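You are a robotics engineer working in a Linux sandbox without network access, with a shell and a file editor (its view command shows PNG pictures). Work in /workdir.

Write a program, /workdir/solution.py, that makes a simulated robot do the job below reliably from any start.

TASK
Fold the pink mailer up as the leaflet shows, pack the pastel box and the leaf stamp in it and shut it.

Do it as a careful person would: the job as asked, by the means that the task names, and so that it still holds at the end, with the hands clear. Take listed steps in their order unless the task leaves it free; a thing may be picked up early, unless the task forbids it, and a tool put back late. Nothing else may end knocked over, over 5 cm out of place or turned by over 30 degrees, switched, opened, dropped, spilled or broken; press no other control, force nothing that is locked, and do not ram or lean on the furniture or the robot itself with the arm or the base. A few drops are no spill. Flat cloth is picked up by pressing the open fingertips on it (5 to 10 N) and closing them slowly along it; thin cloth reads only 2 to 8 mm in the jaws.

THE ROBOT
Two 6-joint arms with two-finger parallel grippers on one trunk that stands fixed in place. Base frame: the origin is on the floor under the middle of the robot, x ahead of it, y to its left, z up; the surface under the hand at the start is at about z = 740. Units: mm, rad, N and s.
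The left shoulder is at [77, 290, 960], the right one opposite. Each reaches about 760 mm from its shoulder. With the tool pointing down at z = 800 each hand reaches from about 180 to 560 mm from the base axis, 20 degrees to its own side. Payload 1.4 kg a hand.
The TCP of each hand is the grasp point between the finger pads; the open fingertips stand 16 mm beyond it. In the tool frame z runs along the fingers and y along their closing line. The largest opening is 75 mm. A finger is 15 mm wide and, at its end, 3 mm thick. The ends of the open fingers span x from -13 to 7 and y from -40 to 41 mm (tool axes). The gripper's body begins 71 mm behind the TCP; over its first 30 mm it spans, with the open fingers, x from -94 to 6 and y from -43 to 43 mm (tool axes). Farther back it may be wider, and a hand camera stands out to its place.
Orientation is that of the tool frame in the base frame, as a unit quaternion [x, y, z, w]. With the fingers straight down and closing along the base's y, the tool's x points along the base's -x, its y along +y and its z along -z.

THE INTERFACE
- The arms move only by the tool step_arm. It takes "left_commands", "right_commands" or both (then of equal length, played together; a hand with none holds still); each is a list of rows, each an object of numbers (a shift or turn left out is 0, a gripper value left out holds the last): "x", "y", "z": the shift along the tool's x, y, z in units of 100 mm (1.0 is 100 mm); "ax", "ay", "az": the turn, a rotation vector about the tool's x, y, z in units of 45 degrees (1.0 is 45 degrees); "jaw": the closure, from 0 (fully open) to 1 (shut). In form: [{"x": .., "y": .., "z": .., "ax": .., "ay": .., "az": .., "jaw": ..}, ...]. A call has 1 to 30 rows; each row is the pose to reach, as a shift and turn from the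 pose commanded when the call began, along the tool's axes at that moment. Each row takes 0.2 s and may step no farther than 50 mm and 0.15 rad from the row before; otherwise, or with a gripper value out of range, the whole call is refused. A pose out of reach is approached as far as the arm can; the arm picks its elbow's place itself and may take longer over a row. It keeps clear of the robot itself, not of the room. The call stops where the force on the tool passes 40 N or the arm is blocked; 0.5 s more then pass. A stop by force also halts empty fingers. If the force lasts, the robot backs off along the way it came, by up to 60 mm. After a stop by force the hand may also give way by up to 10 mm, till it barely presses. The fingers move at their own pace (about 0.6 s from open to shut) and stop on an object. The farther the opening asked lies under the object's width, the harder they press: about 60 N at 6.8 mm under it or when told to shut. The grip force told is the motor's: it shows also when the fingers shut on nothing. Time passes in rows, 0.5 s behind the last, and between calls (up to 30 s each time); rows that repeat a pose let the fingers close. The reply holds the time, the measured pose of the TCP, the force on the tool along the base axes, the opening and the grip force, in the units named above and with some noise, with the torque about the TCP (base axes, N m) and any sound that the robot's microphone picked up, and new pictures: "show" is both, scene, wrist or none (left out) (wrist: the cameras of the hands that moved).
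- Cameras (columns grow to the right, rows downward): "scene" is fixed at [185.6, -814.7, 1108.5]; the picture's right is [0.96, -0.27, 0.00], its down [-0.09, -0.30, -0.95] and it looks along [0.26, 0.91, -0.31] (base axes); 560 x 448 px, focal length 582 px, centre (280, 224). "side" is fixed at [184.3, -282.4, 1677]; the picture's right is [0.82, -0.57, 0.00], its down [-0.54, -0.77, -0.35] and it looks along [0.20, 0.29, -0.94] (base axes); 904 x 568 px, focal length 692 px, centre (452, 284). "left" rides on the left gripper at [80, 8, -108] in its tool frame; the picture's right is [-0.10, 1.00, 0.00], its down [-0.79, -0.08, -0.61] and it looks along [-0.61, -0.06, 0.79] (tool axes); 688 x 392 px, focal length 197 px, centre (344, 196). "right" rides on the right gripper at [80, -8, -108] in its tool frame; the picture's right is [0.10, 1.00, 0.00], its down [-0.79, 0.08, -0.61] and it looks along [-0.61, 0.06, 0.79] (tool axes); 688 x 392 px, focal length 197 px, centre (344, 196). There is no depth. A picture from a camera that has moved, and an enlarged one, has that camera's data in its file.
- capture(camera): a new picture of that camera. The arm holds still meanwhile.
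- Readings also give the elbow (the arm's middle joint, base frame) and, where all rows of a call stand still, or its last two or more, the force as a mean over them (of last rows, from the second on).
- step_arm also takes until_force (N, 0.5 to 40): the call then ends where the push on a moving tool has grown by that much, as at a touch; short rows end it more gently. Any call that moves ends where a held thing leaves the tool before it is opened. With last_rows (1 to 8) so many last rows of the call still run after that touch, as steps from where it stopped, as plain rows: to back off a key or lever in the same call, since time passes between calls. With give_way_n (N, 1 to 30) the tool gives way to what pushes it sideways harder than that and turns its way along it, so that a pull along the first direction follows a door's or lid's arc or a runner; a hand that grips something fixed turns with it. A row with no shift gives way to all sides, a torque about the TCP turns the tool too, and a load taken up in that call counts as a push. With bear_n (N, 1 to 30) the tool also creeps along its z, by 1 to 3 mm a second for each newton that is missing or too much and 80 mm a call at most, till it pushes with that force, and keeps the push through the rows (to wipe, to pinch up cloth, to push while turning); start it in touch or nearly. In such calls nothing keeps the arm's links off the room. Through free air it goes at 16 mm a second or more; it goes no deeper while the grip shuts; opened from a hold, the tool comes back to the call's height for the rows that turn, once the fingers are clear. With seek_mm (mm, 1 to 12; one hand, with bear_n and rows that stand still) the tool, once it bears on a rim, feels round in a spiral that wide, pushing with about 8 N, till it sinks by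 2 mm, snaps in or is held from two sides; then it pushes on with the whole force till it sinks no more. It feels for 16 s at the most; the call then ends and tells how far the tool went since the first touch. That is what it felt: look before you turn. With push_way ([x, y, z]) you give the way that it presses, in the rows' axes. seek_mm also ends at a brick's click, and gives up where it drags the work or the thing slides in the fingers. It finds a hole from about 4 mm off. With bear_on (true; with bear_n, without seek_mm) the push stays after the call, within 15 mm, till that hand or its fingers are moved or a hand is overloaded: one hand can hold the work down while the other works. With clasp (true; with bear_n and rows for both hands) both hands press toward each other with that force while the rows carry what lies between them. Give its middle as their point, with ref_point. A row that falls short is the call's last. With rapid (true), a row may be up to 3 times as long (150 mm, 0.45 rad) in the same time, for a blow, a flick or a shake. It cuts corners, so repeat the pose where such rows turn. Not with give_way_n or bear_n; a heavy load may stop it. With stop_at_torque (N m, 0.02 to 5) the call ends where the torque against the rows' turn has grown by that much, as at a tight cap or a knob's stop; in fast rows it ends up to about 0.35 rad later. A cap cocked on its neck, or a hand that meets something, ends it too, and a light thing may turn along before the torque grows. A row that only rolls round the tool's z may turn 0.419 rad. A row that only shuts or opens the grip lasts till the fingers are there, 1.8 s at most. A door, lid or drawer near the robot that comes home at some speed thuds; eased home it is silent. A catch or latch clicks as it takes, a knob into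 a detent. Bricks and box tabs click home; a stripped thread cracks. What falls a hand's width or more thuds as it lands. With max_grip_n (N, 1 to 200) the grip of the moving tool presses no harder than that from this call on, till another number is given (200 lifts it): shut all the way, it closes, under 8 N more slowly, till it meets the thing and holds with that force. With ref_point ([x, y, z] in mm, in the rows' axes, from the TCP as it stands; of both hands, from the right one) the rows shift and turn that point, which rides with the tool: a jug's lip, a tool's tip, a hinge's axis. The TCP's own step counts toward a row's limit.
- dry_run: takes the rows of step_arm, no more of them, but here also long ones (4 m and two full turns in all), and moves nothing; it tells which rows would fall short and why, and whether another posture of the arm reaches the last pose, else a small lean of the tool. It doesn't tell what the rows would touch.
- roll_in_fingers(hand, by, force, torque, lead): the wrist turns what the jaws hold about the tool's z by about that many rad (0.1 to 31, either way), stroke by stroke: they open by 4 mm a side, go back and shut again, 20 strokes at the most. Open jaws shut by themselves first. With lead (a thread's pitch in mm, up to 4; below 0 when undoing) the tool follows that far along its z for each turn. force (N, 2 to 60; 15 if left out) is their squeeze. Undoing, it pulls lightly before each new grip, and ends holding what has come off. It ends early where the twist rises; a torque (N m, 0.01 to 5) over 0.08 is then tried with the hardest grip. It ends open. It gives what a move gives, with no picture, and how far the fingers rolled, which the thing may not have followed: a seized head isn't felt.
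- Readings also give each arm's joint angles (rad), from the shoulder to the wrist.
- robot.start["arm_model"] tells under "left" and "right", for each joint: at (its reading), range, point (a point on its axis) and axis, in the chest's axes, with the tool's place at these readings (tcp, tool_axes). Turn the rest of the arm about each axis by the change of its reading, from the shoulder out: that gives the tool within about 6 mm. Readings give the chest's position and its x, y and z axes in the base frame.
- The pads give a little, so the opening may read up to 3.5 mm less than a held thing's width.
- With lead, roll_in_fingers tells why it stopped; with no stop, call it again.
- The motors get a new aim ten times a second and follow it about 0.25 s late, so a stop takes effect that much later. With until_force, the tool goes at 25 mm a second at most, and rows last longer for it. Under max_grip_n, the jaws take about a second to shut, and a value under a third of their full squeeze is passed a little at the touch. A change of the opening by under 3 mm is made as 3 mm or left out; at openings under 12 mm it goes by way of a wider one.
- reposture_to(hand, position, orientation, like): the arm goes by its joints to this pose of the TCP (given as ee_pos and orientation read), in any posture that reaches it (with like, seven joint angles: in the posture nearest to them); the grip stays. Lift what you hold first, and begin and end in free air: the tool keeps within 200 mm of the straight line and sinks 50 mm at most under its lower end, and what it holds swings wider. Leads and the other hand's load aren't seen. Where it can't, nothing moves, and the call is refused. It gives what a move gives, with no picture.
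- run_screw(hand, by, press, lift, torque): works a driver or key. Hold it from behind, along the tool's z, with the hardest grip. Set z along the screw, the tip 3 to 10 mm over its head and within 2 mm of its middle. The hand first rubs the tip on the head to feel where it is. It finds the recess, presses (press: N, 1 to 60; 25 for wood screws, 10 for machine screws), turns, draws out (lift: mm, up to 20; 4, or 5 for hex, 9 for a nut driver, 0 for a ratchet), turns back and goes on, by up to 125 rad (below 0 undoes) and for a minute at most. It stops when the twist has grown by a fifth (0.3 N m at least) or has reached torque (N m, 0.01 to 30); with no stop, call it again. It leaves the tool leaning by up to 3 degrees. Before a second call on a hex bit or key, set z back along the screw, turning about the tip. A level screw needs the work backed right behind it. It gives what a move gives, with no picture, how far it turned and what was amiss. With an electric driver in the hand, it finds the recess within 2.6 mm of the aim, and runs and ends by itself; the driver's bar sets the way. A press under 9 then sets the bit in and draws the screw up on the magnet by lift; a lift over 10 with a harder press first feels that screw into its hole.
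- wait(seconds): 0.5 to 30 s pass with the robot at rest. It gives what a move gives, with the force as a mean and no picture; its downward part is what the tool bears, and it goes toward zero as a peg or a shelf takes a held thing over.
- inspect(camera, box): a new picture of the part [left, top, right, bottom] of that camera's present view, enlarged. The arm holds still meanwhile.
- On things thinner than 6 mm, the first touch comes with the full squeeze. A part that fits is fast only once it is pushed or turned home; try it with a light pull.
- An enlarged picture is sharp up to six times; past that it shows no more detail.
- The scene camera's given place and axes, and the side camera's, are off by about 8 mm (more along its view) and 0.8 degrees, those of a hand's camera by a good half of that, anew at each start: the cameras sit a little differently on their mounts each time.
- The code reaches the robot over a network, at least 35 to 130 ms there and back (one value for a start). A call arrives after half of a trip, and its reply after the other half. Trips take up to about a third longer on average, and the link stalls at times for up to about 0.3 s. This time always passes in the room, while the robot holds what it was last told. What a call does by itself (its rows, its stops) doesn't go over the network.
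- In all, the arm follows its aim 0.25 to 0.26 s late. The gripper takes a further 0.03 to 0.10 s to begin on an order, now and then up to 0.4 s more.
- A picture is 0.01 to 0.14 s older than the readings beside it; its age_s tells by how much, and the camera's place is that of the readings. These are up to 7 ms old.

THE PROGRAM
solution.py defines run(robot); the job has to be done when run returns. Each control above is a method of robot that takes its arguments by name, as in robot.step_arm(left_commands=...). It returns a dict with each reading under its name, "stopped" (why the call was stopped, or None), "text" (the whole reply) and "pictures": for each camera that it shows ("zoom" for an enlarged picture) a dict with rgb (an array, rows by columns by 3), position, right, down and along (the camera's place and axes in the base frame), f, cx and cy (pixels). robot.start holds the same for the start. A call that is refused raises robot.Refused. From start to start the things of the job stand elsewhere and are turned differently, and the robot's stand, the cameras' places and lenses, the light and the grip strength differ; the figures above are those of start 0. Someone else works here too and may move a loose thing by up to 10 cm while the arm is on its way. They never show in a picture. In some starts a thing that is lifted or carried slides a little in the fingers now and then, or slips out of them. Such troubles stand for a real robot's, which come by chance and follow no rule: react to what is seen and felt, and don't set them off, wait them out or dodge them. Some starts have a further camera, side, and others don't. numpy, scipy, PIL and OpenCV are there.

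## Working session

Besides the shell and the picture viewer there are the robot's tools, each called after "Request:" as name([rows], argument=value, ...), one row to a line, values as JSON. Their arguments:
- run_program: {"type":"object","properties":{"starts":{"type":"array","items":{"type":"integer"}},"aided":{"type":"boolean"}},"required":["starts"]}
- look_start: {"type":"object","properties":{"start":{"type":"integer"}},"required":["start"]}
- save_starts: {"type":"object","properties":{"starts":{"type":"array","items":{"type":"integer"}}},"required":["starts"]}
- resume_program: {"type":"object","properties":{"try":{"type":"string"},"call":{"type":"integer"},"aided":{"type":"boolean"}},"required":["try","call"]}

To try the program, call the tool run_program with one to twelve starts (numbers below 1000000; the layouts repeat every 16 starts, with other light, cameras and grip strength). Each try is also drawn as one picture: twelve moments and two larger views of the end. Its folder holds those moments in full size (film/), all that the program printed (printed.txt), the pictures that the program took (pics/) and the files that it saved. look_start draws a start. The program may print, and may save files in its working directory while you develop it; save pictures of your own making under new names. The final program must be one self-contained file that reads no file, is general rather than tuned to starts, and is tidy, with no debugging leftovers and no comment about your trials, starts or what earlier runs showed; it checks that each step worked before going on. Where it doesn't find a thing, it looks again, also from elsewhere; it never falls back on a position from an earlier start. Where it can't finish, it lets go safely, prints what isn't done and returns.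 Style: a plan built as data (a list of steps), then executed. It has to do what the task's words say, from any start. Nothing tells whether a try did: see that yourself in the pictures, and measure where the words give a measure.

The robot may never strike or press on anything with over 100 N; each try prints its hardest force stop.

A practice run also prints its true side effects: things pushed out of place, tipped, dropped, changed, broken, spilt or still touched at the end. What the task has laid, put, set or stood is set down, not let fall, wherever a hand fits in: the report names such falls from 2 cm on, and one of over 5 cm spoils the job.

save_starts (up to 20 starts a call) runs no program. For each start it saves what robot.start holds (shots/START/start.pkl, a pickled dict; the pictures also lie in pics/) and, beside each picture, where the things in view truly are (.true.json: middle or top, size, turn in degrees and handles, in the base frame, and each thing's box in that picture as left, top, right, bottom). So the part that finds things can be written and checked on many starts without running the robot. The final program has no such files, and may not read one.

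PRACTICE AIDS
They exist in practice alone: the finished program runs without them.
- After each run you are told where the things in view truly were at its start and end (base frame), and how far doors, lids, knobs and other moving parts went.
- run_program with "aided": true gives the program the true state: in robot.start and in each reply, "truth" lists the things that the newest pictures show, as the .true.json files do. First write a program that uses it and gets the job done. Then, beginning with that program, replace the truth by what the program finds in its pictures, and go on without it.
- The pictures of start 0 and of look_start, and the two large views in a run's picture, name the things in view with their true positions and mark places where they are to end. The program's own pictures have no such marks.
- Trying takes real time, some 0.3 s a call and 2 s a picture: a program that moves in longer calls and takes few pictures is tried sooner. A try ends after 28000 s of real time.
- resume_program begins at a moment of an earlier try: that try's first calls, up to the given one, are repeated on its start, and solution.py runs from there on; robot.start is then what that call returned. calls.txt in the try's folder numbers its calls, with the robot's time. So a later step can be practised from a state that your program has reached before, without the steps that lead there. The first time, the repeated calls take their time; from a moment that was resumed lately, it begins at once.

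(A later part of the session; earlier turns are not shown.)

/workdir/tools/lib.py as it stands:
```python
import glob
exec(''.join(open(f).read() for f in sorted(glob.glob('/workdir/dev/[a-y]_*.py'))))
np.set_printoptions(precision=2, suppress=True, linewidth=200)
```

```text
truly, at the end (base frame, mm): pink mailer middle [360.0, -4.0, 741.0], turned -90.0 degrees; pastel box middle [358.0, 5.0, 752.0], turned -90.0 degrees; pink mailer inside top [364.0, -4.0, 743.0], turned -90.0 degrees; leaf stamp middle [356.0, -15.0, 770.0], turned -90.0 degrees; pink mailer right wall top middle [360.0, -89.0, 802.0], turned to 93.8 degrees (shut 90.0, open 0.0); pink mailer left wall top middle [360.0, 81.0, 802.0], turned to 94.0 degrees (shut 90.0, open 0.0); pink mailer right outer wall middle [360.0, -92.0, 772.0], turned to 89.6 degrees (shut 90.0, open 0.0); pink mailer left outer wall middle [360.0, 85.0, 772.0], turned to 89.6 degrees (shut 90.0, open 0.0); pink mailer right front ear middle [331.0, -89.0, 771.0], turned to 89.4 degrees (shut 90.0, open 0.0); pink mailer left front ear middle [330.0, 81.0, 771.0], turned to 89.4 degrees (shut 90.0, open 0.0); pink mailer right inner wall middle [360.0, -85.0, 772.0], turned to 85.5 degrees (shut 90.0, open 0.0); pink mailer left inner wall middle [360.0, 78.0, 772.0], turned to 85.4 degrees (shut 90.0, open 0.0); pink mailer right lid wing middle [361.0, -79.0, 778.0], turned to 94.1 degrees (shut 90.0, open 0.0); pink mailer left lid wing middle [361.0, 72.0, 778.0], turned to 93.9 degrees (shut 90.0, open 0.0); pink mailer left back ear middle [388.0, 81.0, 770.0], turned to 89.5 degrees (shut 90.0, open 0.0); pink mailer right back ear middle [388.0, -89.0, 770.0], turned to 89.5 degrees (shut 90.0, open 0.0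)
truly, parts that move: pink mailer left front ear turns from 90 (shut) to 0 (open) degrees: -0 at the start, -27.9 to 157.7 on the way, 89.4 at the end; pink mailer left inner wall turns from 90 (shut) to 0 (open) degrees: -0 at the start, -0.1 to 110.2 on the way, 85.4 at the end; pink mailer left wall top turns from 90 (shut) to 0 (open) degrees: -0 at the start, -0 to 98.4 on the way, 94 at the end; pink mailer left outer wall turns from 90 (shut) to 0 (open) degrees: -0 at the start, -0.3 to 90.4 on the way, 89.6 at the end; pink mailer front wall turns from 90 (shut) to 0 (open) degrees: 0 at the start, 0 to 148.7 on the way, 89.2 at the end; pink mailer left back ear turns from 90 (shut) to 0 (open) degrees: 0 at the start, -28.6 to 154.9 on the way, 89.5 at the end; pink mailer back wall turns from 90 (shut) to 0 (open) degrees: -0 at the start, -0.3 to 148.6 on the way, 91.2 at the end; pink mailer right front ear turns from 90 (shut) to 0 (open) degrees: -0 at the start, -27.9 to 154.6 on the way, 89.4 at the end

start 40: the program ran to its end; ended at 1309 s after 530 calls; force stops 0; side effects: none; picture: runs/079_start40/film.png
truly, at the start (base frame, mm): pink mailer middle [404.0, -44.0, 741.0], turned -95.0 degrees; pastel box middle [470.0, 231.0, 749.0], turned 173.0 degrees; pink mailer inside top [408.0, -45.0, 743.0], turned -95.0 degrees; leaf stamp middle [451.0, -342.0, 749.0], turned 173.0 degrees; pink mailer right wall top middle [392.0, -197.0, 741.0], turned to -0.0 degrees (shut 90.0, open 0.0); pink mailer right outer wall middle [395.0, -163.0, 741.0], turned to -0.0 degrees (shut 90.0, open 0.0); pink mailer right front ear middle [315.0, -145.0, 741.0], turned to -0.0 degrees (shut 90.0, open 0.0); pink mailer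 right inner wall middle [389.0, -229.0, 741.0], turned to -0.0 degrees (shut 90.0, open 0.0); pink mailer right back ear middle [476.0, -158.0, 741.0], turned to 0.0 degrees (shut 90.0, open 0.0); pink mailer front wall middle [323.0, -38.0, 741.0], turned to 0.0 degrees (shut 90.0, open 0.0); pink mailer back wall middle [486.0, -51.0, 741.0], turned to -0.0 degrees (shut 90.0, open 0.0); pink mailer right lid wing middle [558.0, -157.0, 741.0], turned to 0.0 degrees (shut 90.0, open 0.0); pink mailer lid middle [566.0, -58.0, 741.0], turned to -0.0 degrees (shut 90.0, open 0.0); pink mailer left front ear middle [333.0, 69.0, 741.0], turned to -0.0 degrees (shut 90.0, open 0.0); pink mailer left outer wall middle [414.0, 74.0, 741.0], turned to -0.0 degrees (shut 90.0, open 0.0); pink mailer left back ear middle [493.0, 56.0, 741.0], turned to 0.0 degrees (shut 90.0, open 0.0)
truly, at the end (base frame, mm): pink mailer middle [356.0, 0.0, 741.0], turned -90.0 degrees; pastel box middle [355.0, 11.0, 752.0], turned 91.0 degrees; pink mailer inside top [360.0, 0.0, 743.0], turned -90.0 degrees; leaf stamp middle [355.0, -11.0, 770.0], turned -90.0 degrees; pink mailer left wall top middle [355.0, 85.0, 802.0], turned to 94.1 degrees (shut 90.0, open 0.0); pink mailer right wall top middle [356.0, -86.0, 802.0], turned to 94.1 degrees (shut 90.0, open 0.0); pink mailer left outer wall middle [355.0, 88.0, 772.0], turned to 89.6 degrees (shut 90.0, open 0.0); pink mailer left front ear middle [326.0, 84.0, 771.0], turned to 89.4 degrees (shut 90.0, open 0.0); pink mailer right outer wall middle [356.0, -89.0, 772.0], turned to 89.6 degrees (shut 90.0, open 0.0); pink mailer right front ear middle [327.0, -86.0, 771.0], turned to 89.4 degrees (shut 90.0, open 0.0); pink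 mailer left lid wing middle [356.0, 77.0, 778.0], turned to 90.0 degrees (shut 90.0, open 0.0); pink mailer left inner wall middle [355.0, 81.0, 772.0], turned to 85.2 degrees (shut 90.0, open 0.0); pink mailer right inner wall middle [356.0, -82.0, 772.0], turned to 85.3 degrees (shut 90.0, open 0.0); pink mailer right lid wing middle [357.0, -75.0, 778.0], turned to 95.7 degrees (shut 90.0, open 0.0); pink mailer left back ear middle [383.0, 85.0, 770.0], turned to 89.5 degrees (shut 90.0, open 0.0); pink mailer lid middle [356.0, 0.0, 801.0], turned to 91.0 degrees (shut 90.0, open 0.0)
truly, parts that move: pink mailer right wall top turns from 90 (shut) to 0 (open) degrees: -0 at the start, -0 to 99.3 on the way, 94.1 at the end; pink mailer right outer wall turns from 90 (shut) to 0 (open) degrees: -0 at the start, -0.2 to 90.4 on the way, 89.6 at the end; pink mailer right front ear turns from 90 (shut) to 0 (open) degrees: -0 at the start, -31 to 156 on the way, 89.4 at the end; pink mailer right inner wall turns from 90 (shut) to 0 (open) degrees: -0 at the start, -0.1 to 111 on the way, 85.3 at the end; pink mailer right back ear turns from 90 (shut) to 0 (open) degrees: 0 at the start, -26.4 to 155.5 on the way, 89.5 at the end; pink mailer front wall turns from 90 (shut) to 0 (open) degrees: 0 at the start, 0 to 149.4 on the way, 89.2 at the end; pink mailer back wall turns from 90 (shut) to 0 (open) degrees: -0 at the start, -0.2 to 147.4 on the way, 91.2 at the end; pink mailer right lid wing turns from 90 (shut) to 0 (open) degrees: 0 at the start, -1.1 to 169.7 on the way, 95.7 at the end
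```

```bash
cd /workdir && mkdir -p old/v079 && cp dev/*.py old/v079/ && ./lg 'END|TROUBLE|REFUSED|FINAL' 079 | cut -c1-210; grep -nE 'STEP|FIND|TROUBLE|hover|carry|P[0-9]' runs/079_start36/log.txt | cut -c1-170 | head -60
```

```text
== runs/079_start32
[544] END ok 1441s
[544] FINAL M354,7,0,0 P353,15,752,90,0 L351,-2,770,91,0 rfe=89 rt=93 ri=86 ro=90 F=89 rbe=90 B=91 lfe=89 rw=94 lo=90 L=91 lbe=90 li=85 lt=94 lw=94 T=88
== runs/079_start33
[502] END ok 1367s
[502] FINAL M367,2,0,0 P367,14,752,90,0 L364,-9,770,90,0 lfe=89 rbe=89 ro=90 rt=94 ri=86 F=89 lo=90 lt=94 rw=93 li=85 rfe=89 B=91 L=91 T=89 lbe=90 lw=94
== runs/079_start34
[80] TROUBLE the pastel box is not to be made out
[539] END ok 1444s
[539] FINAL M361,-1,2,0 P358,6,752,92,0 L358,-12,770,91,0 li=85 lt=94 lo=90 lfe=89 lbe=90 F=89 B=91 lw=96 L=90 rfe=89 ro=90 ri=86 rt=94 T=89 rbe=90 rw=94
== runs/079_start35
[534] END ok 1496s
[534] FINAL M364,1,1,0 P361,8,752,90,0 L359,-10,770,90,0 lfe=89 lt=94 lo=90 li=85 F=89 lbe=90 B=91 lw=93 rfe=89 L=91 ro=90 ri=86 rt=94 rbe=90 rw=91 T=88
== runs/079_start36
[69] TROUBLE a finger came down on the pastel box
[434] TROUBLE the pastel box is not in sight
[462] TROUBLE the pastel box is not in sight
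[490] TROUBLE the pastel box is not in sight
[518] TROUBLE the pastel box is not in sight
[531] END FAILED 14 not done
[535] FINAL M375,-8,0,0 P237,264,749,21,0 L315,-364,749,52,0 lo=90 lt=93 rw=94 lfe=89 rbe=90 li=86 lbe=90 F=90 L=-22 ro=90 rt=93 B=90 ri=86 T=73 lw=94 rfe=89
== runs/079_start37
[531] END ok 1464s
[531] FINAL M409,-4,0,0 P408,4,752,90,0 L408,-14,770,90,0 li=85 lt=94 lo=90 lbe=90 lfe=89 lw=95 B=91 F=89 L=90 T=90 rbe=90 rfe=89 rt=94 ri=86 ro=90 rw=96
== runs/079_start39
[508] END ok 1445s
[508] FINAL M376,-12,-2,0 P374,-4,752,88,0 L373,-23,770,88,0 lfe=89 F=89 lo=90 lt=94 li=85 rfe=89 lbe=90 B=91 ro=90 ri=86 rt=94 rbe=90 rw=95 L=91 T=89 lw=95
== runs/079_start40
[530] END ok 1465s
[530] FINAL M356,0,0,0 P355,11,752,91,0 L355,-11,770,90,0 rt=94 ro=90 rfe=89 ri=85 rbe=90 F=89 B=91 rw=96 L=91 lfe=89 lo=90 lbe=90 li=85 lt=94 lw=90 T=88
== runs/079_start41
[500] END ok 1406s
[500] FINAL M365,10,2,0 P363,18,752,93,0 L362,-4,770,92,0 ri=85 rt=94 li=85 lfe=89 ro=90 rbe=90 lt=94 lo=90 F=89 rfe=89 rw=92 lbe=90 B=91 lw=92 L=91 T=89
== runs/079_start44
[490] END ok 1422s
[490] FINAL M360,-4,0,0 P358,5,752,90,0 L356,-15,770,90,0 lfe=89 li=85 lt=94 lo=90 F=89 lbe=90 B=91 rfe=89 lw=94 ro=90 L=91 ri=86 rt=94 T=89 rbe=90 rw=94
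== runs/079_start46
[533] END ok 1464s
[533] FINAL M369,0,3,0 P365,10,752,92,0 L365,-13,770,93,0 ri=86 rt=94 ro=90 rbe=90 li=85 lt=94 rfe=89 lo=90 rw=94 lfe=89 lbe=90 B=91 F=89 lw=92 L=91 T=89
== runs/079_start47
[80] TROUBLE the pastel box is not to be made out
[551] END ok 1491s
[551] FINAL M363,6,2,0 P362,20,752,93,0 L361,-6,770,92,0 li=85 lt=94 lo=90 lfe=89 rfe=89 F=89 lbe=90 ro=90 rt=94 ri=86 lw=95 B=91 L=91 T=88 rbe=89 rw=94
1:[0]1s STEP 0 calibrate on the flat mailer
11:[61] FIND pastel box 282,270,25 err [-17.7   8.7] 1.8
12:[61] FIND leaf stamp 318,-356,54 err [2.6 7.7] 1.9
14:[64]164s STEP 1 make room
15:[65]   hover_over 5  | L -81,303,68 m -1,1,-2 f 0,0,1 w75.1
16:[66] FIND pastel box 285,269,25 err [-14.9   8.4] 2.5
17:[67]   carry 4 P237,265,749,21,0 | L -78,303,34 m -1,0,-1 f 0,0,1 w75.1
18:[69]   carry 6  | L -78,303,17 m -1,0,7 f 1,0,-9 w65.0
19:[69] TROUBLE a finger came down on the pastel box
21:[77]188s STEP 1 make room
22:[78]   hover_over 5  | L -79,303,68 m -3,0,-2 f 0,0,2 w75.1
23:[79] FIND pastel box 223,270,22 err [-13.5   6.2] 1.3
24:[81]   hover_over 5  | L -135,280,69 m -1,-1,-1 f 0,0,2 w74.5
25:[82] FIND pastel box 223,271,23 err [-14.1   7. ] 2.2
27:[86]209s STEP 1 square the flat mailer up
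34:[96]235s STEP 1 calibrate at the workplace
44:[157] FIND pastel box 221,270,23 err [-16.1   5.9] 2.2
45:[157] FIND leaf stamp 317,-357,53 err [1.8 7. ] 1.4
47:[160]366s STEP 2 raise the front wall
56:[178]400s STEP 2 raise the front wall
72:[205]461s STEP 3 draw the mailer to its workplace
79:[214]487s STEP 3 raise the back wall
91:[230]551s STEP 4 set the back wall upright
100:[242]597s STEP 5 draw the mailer to its workplace
107:[251]617s STEP 5 set the front wall upright
115:[263]661s STEP 6 fold the right ears in
125:[278]724s STEP 7 fold the left ears in
135:[293]775s STEP 8 square the front and back walls
145:[306]821s STEP 9 roll the left side wall over its ears
172:[337]935s STEP 10 roll the right side wall over its ears
199:[368]1025s STEP 11 draw the mailer to its workplace
205:[377]1045s STEP 11 fold the left wing
213:[389]1092s STEP 12 fold the right wing
221:[401]1138s STEP 13 fold the tuck flap
231:[416]1205s STEP 14 pack the pastel box
232:[417]   hover_over 5  | L -141,271,68 m -1,0,-2 f 0,0,2 w75.1
233:[418] FIND pastel box None
234:[424] FIND pastel box None
235:[429] FIND pastel box None
236:[434] FIND pastel box None
237:[434] TROUBLE the pastel box is not in sight
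240:[445] FIND in pastel box None
242:[447]1254s STEP 14 pack the pastel box
243:[452] FIND pastel box None
244:[457] FIND pastel box None
245:[462] FIND pastel box None
246:[462] TROUBLE the pastel box is not in sight
249:[473] FIND in pastel box None
251:[475]1294s STEP 14 pack the pastel box
252:[480] FIND pastel box None
253:[485] FIND pastel box None
254:[490] FIND pastel box None
255:[490] TROUBLE the pastel box is not in sight
258:[501] FIND in pastel box None
260:[503]1340s STEP 14 pack the pastel box
261:[508] FIND pastel box None
262:[513] FIND pastel box None
263:[518] FIND pastel box None
264:[518] TROUBLE the pastel box is not in sight
267:[529] FIND in pastel box None
```

```bash
cd /workdir && ls runs/079_start36/ | grep find; cat tools/lk.py | head -40; cat tools/pp.py | head -40; grep -nE 'STEP|FIND|TROUBLE|hover|carry' runs/079_start34/log.txt | cut -c1-170 | head -24;  grep -nE 'STEP|FIND|TROUBLE|hover|carry' runs/079_start47/log.txt | cut -c1-170 | head -24
```

```text
find_061l.pkl
find_061p.pkl
find_066p.pkl
find_079p.pkl
find_082p.pkl
find_157l.pkl
find_157p.pkl
find_418p.pkl
find_424p.pkl
find_429p.pkl
find_434p.pkl
find_452p.pkl
find_457p.pkl
find_462p.pkl
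find_480p.pkl
find_485p.pkl
find_490p.pkl
find_508p.pkl
find_513p.pkl
find_518p.pkl
"""lk.py show file | lk.py eval glob : re-run looks offline"""
import sys,pickle,io,time,glob
exec(open('/workdir/tools/lib.py').read())
from PIL import Image
def ints(x): return ','.join(f'{v:.0f}' for v in x).replace('-0','0')
def short(n): return {'front':'F','back':'B','lid':'L','tuck':'T'}.get(n) or n[0]+{'front ear':'fe','back ear':'be','outer wall':'o','wall top':'t','inner wall':'i','wing':'w'}[n.split(' ',1)[1]]
def pics(d): return [Picture(dict(p,rgb=np.array(Image.open(io.BytesIO(p['png'])))),p['cast'],p['camera']) for p in d['pics']]
def draw(P,bodies,half=190,out=560,centre=None):
    c=centre if centre is not None else bodies[0][0].at(0,0,50); x,y=P.project(c); q=half*P.f/np.linalg.norm(c-P.p)
    if P.camera!='scene': q*=1.05
    k=out/(2*q); A=np.array([[k,0,-k*(x-q)],[0,k,-k*(y-q*0.8)]]); im=cv2.warpAffine(P.rgb,A,(out,int(out*0.8)),flags=cv2.INTER_CUBIC)
    for b,col in bodies:
        if col is None: continue
        for shift,axes,o,h in b.slabs():
            xy=P.project(shift+o@axes[:,:2].T+h/2*axes[:,2])@A[:,:2].T+A[:,2]
            cv2.polylines(im,[np.int32(np.clip(xy,-3000,3000)*8)],True,col,1,cv2.LINE_AA,3)
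    return im
def report(d,r):
    T=d['truth']
    if r is None: return 'FAILED'
    if 'M' not in T: return ' '.join(f'{short(k)}={v:.0f}' for k,v in r.folds.items() if any(k in c[0] for c in d['choices']))
    return ' '.join([str(np.round(r.pose-T['M'][:3],1))]+[f'{short(k)}={T[k]:.0f}{v-T[k]:+.0f}' for k,v in r.folds.items() if k in T and abs(v-T[k])>2.5])
def one(f):
    d=pickle.load(open(f,'rb')); t=time.time(); r=fit_mailer(pics(d),Mailer(*d['box']),d['choices'],d['reach'])
    return f"{f[5:-4].replace('_start','s').replace('/look','')} {report(d,r)} {time.time()-t:.0f}s"
if __name__=='__main__':
    if sys.argv[1]=='show':
        rows=[]
        for f in sys.argv[3:]:
            d=pickle.load(open(f,'rb')); PP=pics(d); r=fit_mailer(PP,Mailer(*d['box']),d['choices'],d['reach']); print(report(d,r))
            b=r or Mailer(*d['box']); row=[]
            for mode in sys.argv[2]:
                row=[draw(P,[(b,(0,0,255) if mode=='o' else None)],out=520) for P in PP]
                rows.append(np.hstack(row+[row[0]*0]*(3-len(row))))
        Image.fromarray(np.vstack(rows)).save('/workdir/v/a.png')
    else:
        from multiprocessing import Pool
        F=sorted(f for g in sys.argv[2:] for f in glob.glob(g))
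        with Pool(2) as p: print('\n'.join(p.map(one,F,1)))
import pickle,sys,io,numpy as np
from PIL import Image
ims=[]
for f in sys.argv[1:]:
    d=pickle.load(open(f,'rb'))
    for p in d['pics']: ims.append(np.array(Image.open(io.BytesIO(p['png']))))
H=max(i.shape[0] for i in ims); W=max(i.shape[1] for i in ims); c=2 if len(ims)>1 else 1
out=np.zeros(((len(ims)+c-1)//c*H,c*W,3),np.uint8)
for k,i in enumerate(ims): out[k//c*H:k//c*H+i.shape[0],k%c*W:k%c*W+i.shape[1]]=i
Image.fromarray(out).save('v/a.png')
1:[0]0s STEP 0 calibrate on the flat mailer
11:[61] FIND pastel box 498,308,65 err [-2.2  7.3] 1.0
12:[61] FIND leaf stamp 548,-289,-3 err [5.8 7.6] 1.3
14:[64]181s STEP 1 make room
15:[65]   hover_over 5  | L 203,290,68 m -1,1,-2 f 0,0,1 w74.8
16:[66] FIND pastel box 497,309,65 err [-3.4  8.1] 1.1
17:[69]   hover_over 5  | L 205,291,68 m 1,0,-2 f 0,0,1 w75.0
18:[70] FIND pastel box 497,307,65 err [-3.2  5.6] 0.9
19:[73]   hover_over 5  | L 202,289,68 m 0,0,-2 f 0,0,0 w75.0
20:[74] FIND pastel box 497,309,65 err [-3.3  8.1] 1.3
21:[77]   hover_over 5  | L 203,294,67 m 0,3,-3 f 0,0,1 w75.0
22:[78] FIND pastel box 497,308,65 err [-3.   6.7] 1.0
23:[80] TROUBLE the pastel box is not to be made out
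25:[87]228s STEP 1 make room
26:[88]   hover_over 5  | L 204,290,69 m 1,2,-1 f 0,0,-1 w75.0
27:[89] FIND pastel box 497,309,65 err [-3.2  8. ] 1.2
28:[92]   hover_over 5  | L 205,291,68 m 1,2,-2 f 0,0,1 w75.0
29:[93] FIND pastel box 497,307,65 err [-2.9  6.3] 0.6
30:[96]   hover_over 5  | L 204,290,68 m 1,1,-2 f 0,0,1 w75.0
31:[97] FIND pastel box 496,309,65 err [-3.5  7.6] 1.1
32:[100]   hover_over 5  | L 202,291,67 m -1,1,-3 f 0,0,1 w75.0
33:[101] FIND pastel box 497,308,65 err [-3.2  7.1] 1.1
34:[102]   carry 4  | L 203,290,33 m -1,1,-2 f 0,0,0 w75.0
35:[107]   carry 6  | L 202,291,8 m -2,2,-2 f 0,0,1 w65.0
1:[0]1s STEP 0 calibrate on the flat mailer
11:[61] FIND pastel box 454,297,65 err [11.7 -7.7] -0.9
12:[61] FIND leaf stamp 396,-329,134 err [-4.3 -7. ] -1.5
14:[64]150s STEP 1 make room
15:[66]   hover_over 5  | L 171,296,70 m -1,1,0 f 0,0,0 w75.1
16:[67] FIND pastel box 452,300,65 err [ 9.9 -5. ] -1.5
17:[70]   hover_over 5  | L 172,300,70 m 0,2,0 f 0,0,0 w74.5
18:[71] FIND pastel box 452,300,65 err [ 9.7 -5.2] -0.8
19:[74]   hover_over 5  | L 171,299,70 m 0,2,0 f 0,0,0 w75.1
20:[75] FIND pastel box 452,299,65 err [ 9.7 -5.6] -1.4
21:[78]   hover_over 5  | L 170,298,69 m -1,1,-1 f 0,0,1 w75.1
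22:[79] FIND pastel box 452,300,65 err [ 9.8 -5.4] -0.9
23:[80] TROUBLE the pastel box is not to be made out
25:[87]210s STEP 1 make room
26:[89]   hover_over 5  | L 172,298,69 m 0,1,-1 f 0,0,0 w74.8
27:[90] FIND pastel box 452,299,65 err [ 9.8 -5.6] -1.2
28:[93]   hover_over 5  | L 172,298,71 m 0,2,1 f 0,0,-1 w74.8
29:[94] FIND pastel box 452,300,65 err [ 9.9 -5.4] -1.2
30:[95]   carry 4  | L 172,299,35 m 0,2,0 f 0,0,0 w74.8
31:[98]   carry 6  | L 171,296,9 m -1,-1,-1 f 0,0,0 w65.0
32:[99]   carry 9  | L 170,296,7 m -2,-1,-3 f 0,0,1 w51.6
33:[100]   carry 18 P440,305,760,66,0 | L 168,296,17 m -4,-1,-3 f 1,0,1 w51.6
34:[101]   carry 18 P506,303,760,92,1 | L 231,275,18 m -2,-1,-2 f 0,0,0 w51.6
35:[106] FIND in pastel box 516,294,270 err [ 10. -11.] -2.0
```

```bash
cd /workdir && python3 tools/pp.py runs/079_start36/find_082p.pkl runs/079_start36/find_418p.pkl runs/079_start36/find_424p.pkl runs/079_start36/find_429p.pkl
```

```text
(no output)
```

View /workdir/v/a.png

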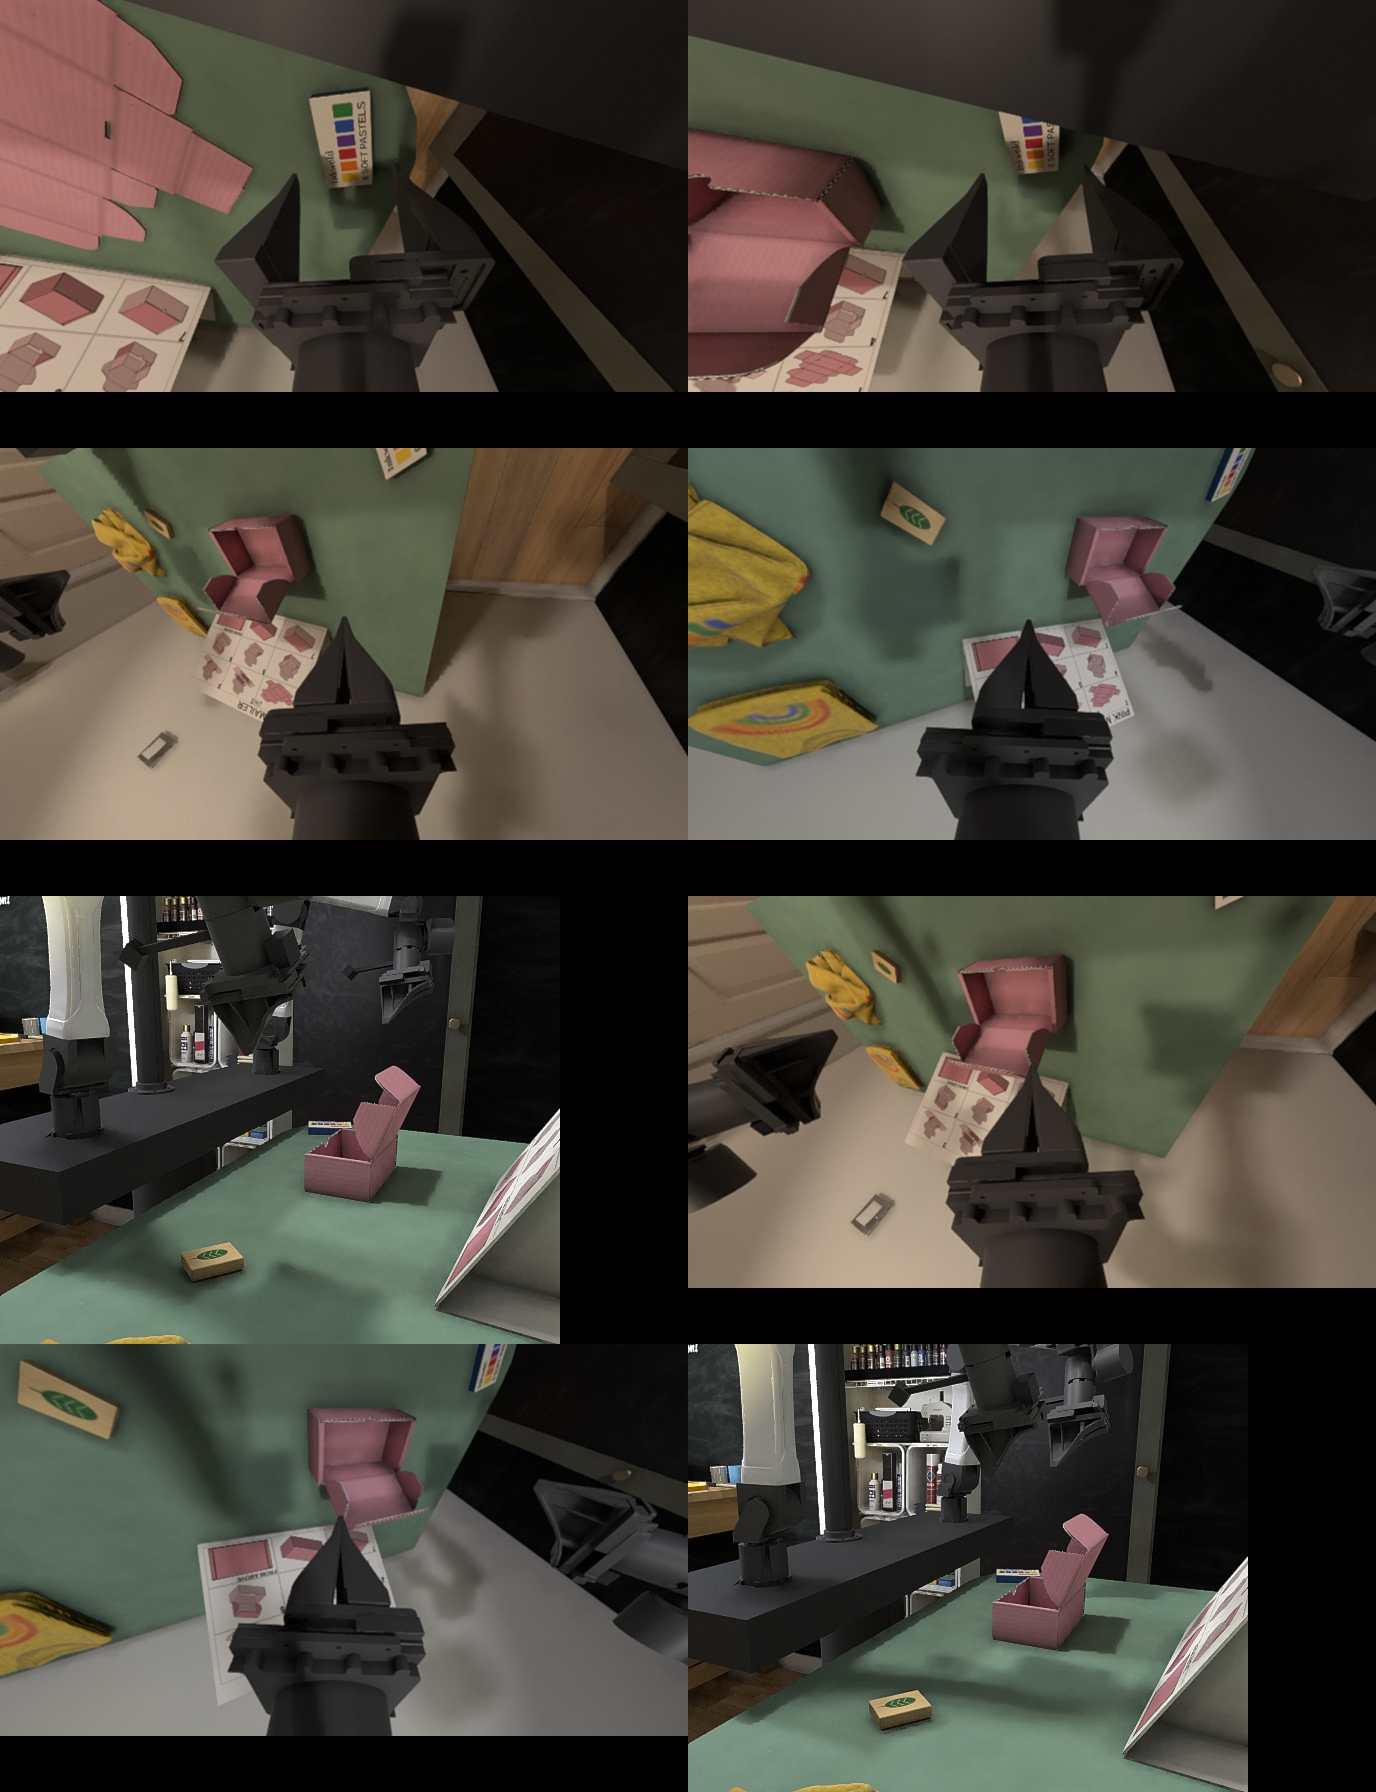

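```bash
cd /workdir && for d in runs/078_start* runs/079_start*; do n=${d##*start}; echo -n "$n(L$((n%16))): "; grep -oE 'STEP [0-9]+ .*' $d/log.txt | sed 's/STEP //' | sort | uniq -c | awk '$1>1{ $1=$1"x"; printf "%s; ", $0}'; echo; done; cat tools/ed.py; cat tools/lib.py | head -20
```

```text
16(L0): 2x 1 square the flat mailer up; 2x 2 raise the front wall; 
17(L1): 3x 2 raise the front wall; 
18(L2): 
20(L4): 2x 14 pack the pastel box; 
21(L5): 2x 14 pack the pastel box; 
22(L6): 3x 1 square the flat mailer up; 
24(L8): 2x 1 make room; 2x 2 raise the front wall; 
26(L10): 
27(L11): 2x 1 square the flat mailer up; 
28(L12): 3x 16 shut the lid; 
29(L13): 3x 1 square the flat mailer up; 
30(L14): 2x 0 calibrate on the flat mailer; 2x 1 square the flat mailer up; 
32(L0): 2x 1 square the flat mailer up; 
33(L1): 
34(L2): 2x 1 make room; 
35(L3): 
36(L4): 2x 1 make room; 4x 14 pack the pastel box; 2x 2 raise the front wall; 
37(L5): 2x 1 square the flat mailer up; 2x 2 raise the front wall; 
39(L7): 2x 7 fold the left ears in; 
40(L8): 2x 2 raise the front wall; 
41(L9): 
44(L12): 2x 1 square the flat mailer up; 
46(L14): 2x 2 raise the front wall; 
47(L15): 2x 1 make room; 
import glob
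def rep(old,new,count=1):
    hits=[f for f in sorted(glob.glob('/workdir/dev/*.py'))+['/workdir/tools/dry.py'] if old in open(f).read()]
    assert len(hits)==1,(hits,old[:60])
    s=open(hits[0]).read(); assert count==0 or s.count(old)==count,(s.count(old),old[:60])
    open(hits[0],'w').write(s.replace(old,new))
def cut(start,end,new):
    hits=[f for f in sorted(glob.glob('/workdir/dev/*.py')) if start in open(f).read()]
    assert len(hits)==1,(hits,start)
    s=open(hits[0]).read(); i=s.index(start); j=s.index(end,i+1) if end else len(s)
    open(hits[0],'w').write(s[:i]+new+s[j:])
import glob
exec(''.join(open(f).read() for f in sorted(glob.glob('/workdir/dev/[a-y]_*.py'))))
np.set_printoptions(precision=2, suppress=True, linewidth=200)
```

```bash
cd /workdir && sed -n '/STEP 7 fold the left ears/,/STEP 8/p' runs/079_start39/log.txt | cut -c1-200; grep -hE 'LOOK|carry 1[89]|FIND in|TROUBLE' runs/078_start21/log.txt | tail -22 | cut -c1-150
```

```text
[260]684s STEP 7 fold the left ears in
[261]   hold_strip 3  | R -8,-143,3 m -3,-2,-3 f 0,-1,-18 w67.9 F26
[262]   fold_ears 15 lbe=-26 | L 87,127,7 m 7,13,-2 f -1,-4,-2
[264]   fold_ears 16 lbe=-4 | L 39,52,23 m 6,-2,4 f 0,0,0
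[265]   fold_ears 17  | L 20,171,82 m 0,0,0 f 0,0,0
[266]   fold_ears 15  | L -75,113,11 m 4,-1,0 f -2,2,3
[268]   fold_ears 16 lfe=157 | L -35,52,17 m -3,-1,-1 f 0,0,0
[269]   fold_ears 17 lfe=88 | L -16,171,81 m 3,0,1 f 0,0,0
[271]   let_go 7  | R -11,-141,14 m -6,0,0 f 0,0,1 w68.1
[275] LOOK 397,-1,-3 err [-10.8  11.6   1.9] F=81+0 B=76-0 lfe=88-2 lbe=-4-0 rbe=86+3 6s
[275]739s STEP 7 fold the left ears in
[276]   hold_strip 3  | R -10,-145,2 m -5,-4,-4 f 0,0,-20 w67.9 F25
[277]   fold_ears 15  | L 76,117,10 m 0,0,1 f 0,0,0
[279]   fold_ears 16 lbe=154 | L 35,53,21 m 2,0,1 f 0,0,0
[280]   fold_ears 17 lbe=86 | L 22,170,82 m 2,-1,0 f 0,1,1
[282]   let_go 7  | R -9,-141,11 m -4,0,-3 f 0,-1,1 w68.1
[286] LOOK 398,-1,-3 err [-10.5  11.4   1.9] F=81+0 B=76-1 lfe=88-2 lbe=86-0 rbe=86+3 4s
[286]773s STEP 8 square the front and back walls
[423] LOOK 416,2,0 err [8.8 6.6 0.4] L=-26+4 lfe=89-5 lbe=89-4 rbe=89-3 2s
[425] FIND in pastel box None
[439]   carry 18 P529,394,754,111,1 | L 119,398,14 m -4,-2,-6 f 0,0,2 w51.5
[440]   carry 18 P363,202,762,90,1 | L -48,202,22 m -3,2,0 f 0,0,0 w51.5
[441]   carry 18 P362,201,829,90,0 | L -49,201,88 m -4,1,-2 f 0,0,2 w51.5
[442]   carry 18 P364,17,826,90,1 | L -44,18,86 m -4,3,-4 f 0,0,2 w51.5
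[443]   carry 18 P404,10,825,89,1 | L -4,11,84 m -4,3,-4 f 0,0,2 w51.5
[448] FIND in pastel box 416,16,90 err [9.8 9.6] 1.0
[449]   carry 18 P405,7,757,89,1 | L -2,7,18 m -2,-1,1 f 0,0,0 w51.5
[459] LOOK 416,2,0 err [9.  6.1 0.2] L=-29+6 T=80-6 lfe=89-5 lbe=89-4 rbe=89-3 ri=85+4 2s
[461] FIND in pastel box 414,14,92 err [10.5  6. ] 2.0
[475]   carry 18 L422,-372,761,0,0 | R 22,-369,17 m -2,2,-3 f 0,0,1 w43.2
[476]   carry 18 L356,-205,767,90,1 | R -47,-199,23 m -2,1,1 f 0,0,0 w43.2
[477]   carry 18 L359,-203,834,90,1 | R -46,-198,90 m -1,2,0 f 0,0,1 w43.2
[478]   carry 18 L366,-21,831,90,0 | R -41,-16,88 m -1,-1,-2 f 0,0,0 w43.2
[479]   carry 18 L406,-16,828,89,0 | R 0,-10,84 m 0,-2,-4 f 0,0,1 w43.2
[484] FIND in leaf stamp 418,-4,90 err [11.  10.1] 1.0
[485]   carry 18 L404,-17,775,89,0 | R -1,-10,33 m -1,-2,-2 f 0,0,1 w43.2
[495] LOOK 416,2,1 err [9.1 6.5 0.6] L=-29+5 T=80-5 lfe=89-5 lbe=89-4 rbe=89-3 ri=85+4 1s
[497] FIND in leaf stamp 416,-10,88 err [10.6  7.5] -1.0
[515] LOOK 416,2,0 err [9.5 6.6 0.5] L=90+2 T=90-2 lfe=89-5 lbe=90-4 lt=94-3 li=85+4 rbe=90-4 3s
[521] LOOK 416,1,0 err [ 9.6  6.2 -0.1] B=91-4 L=90+0 T=90+1 lfe=89-5 lbe=90-4 lt=94-3 li=85+4 rbe=90-4 4s
```

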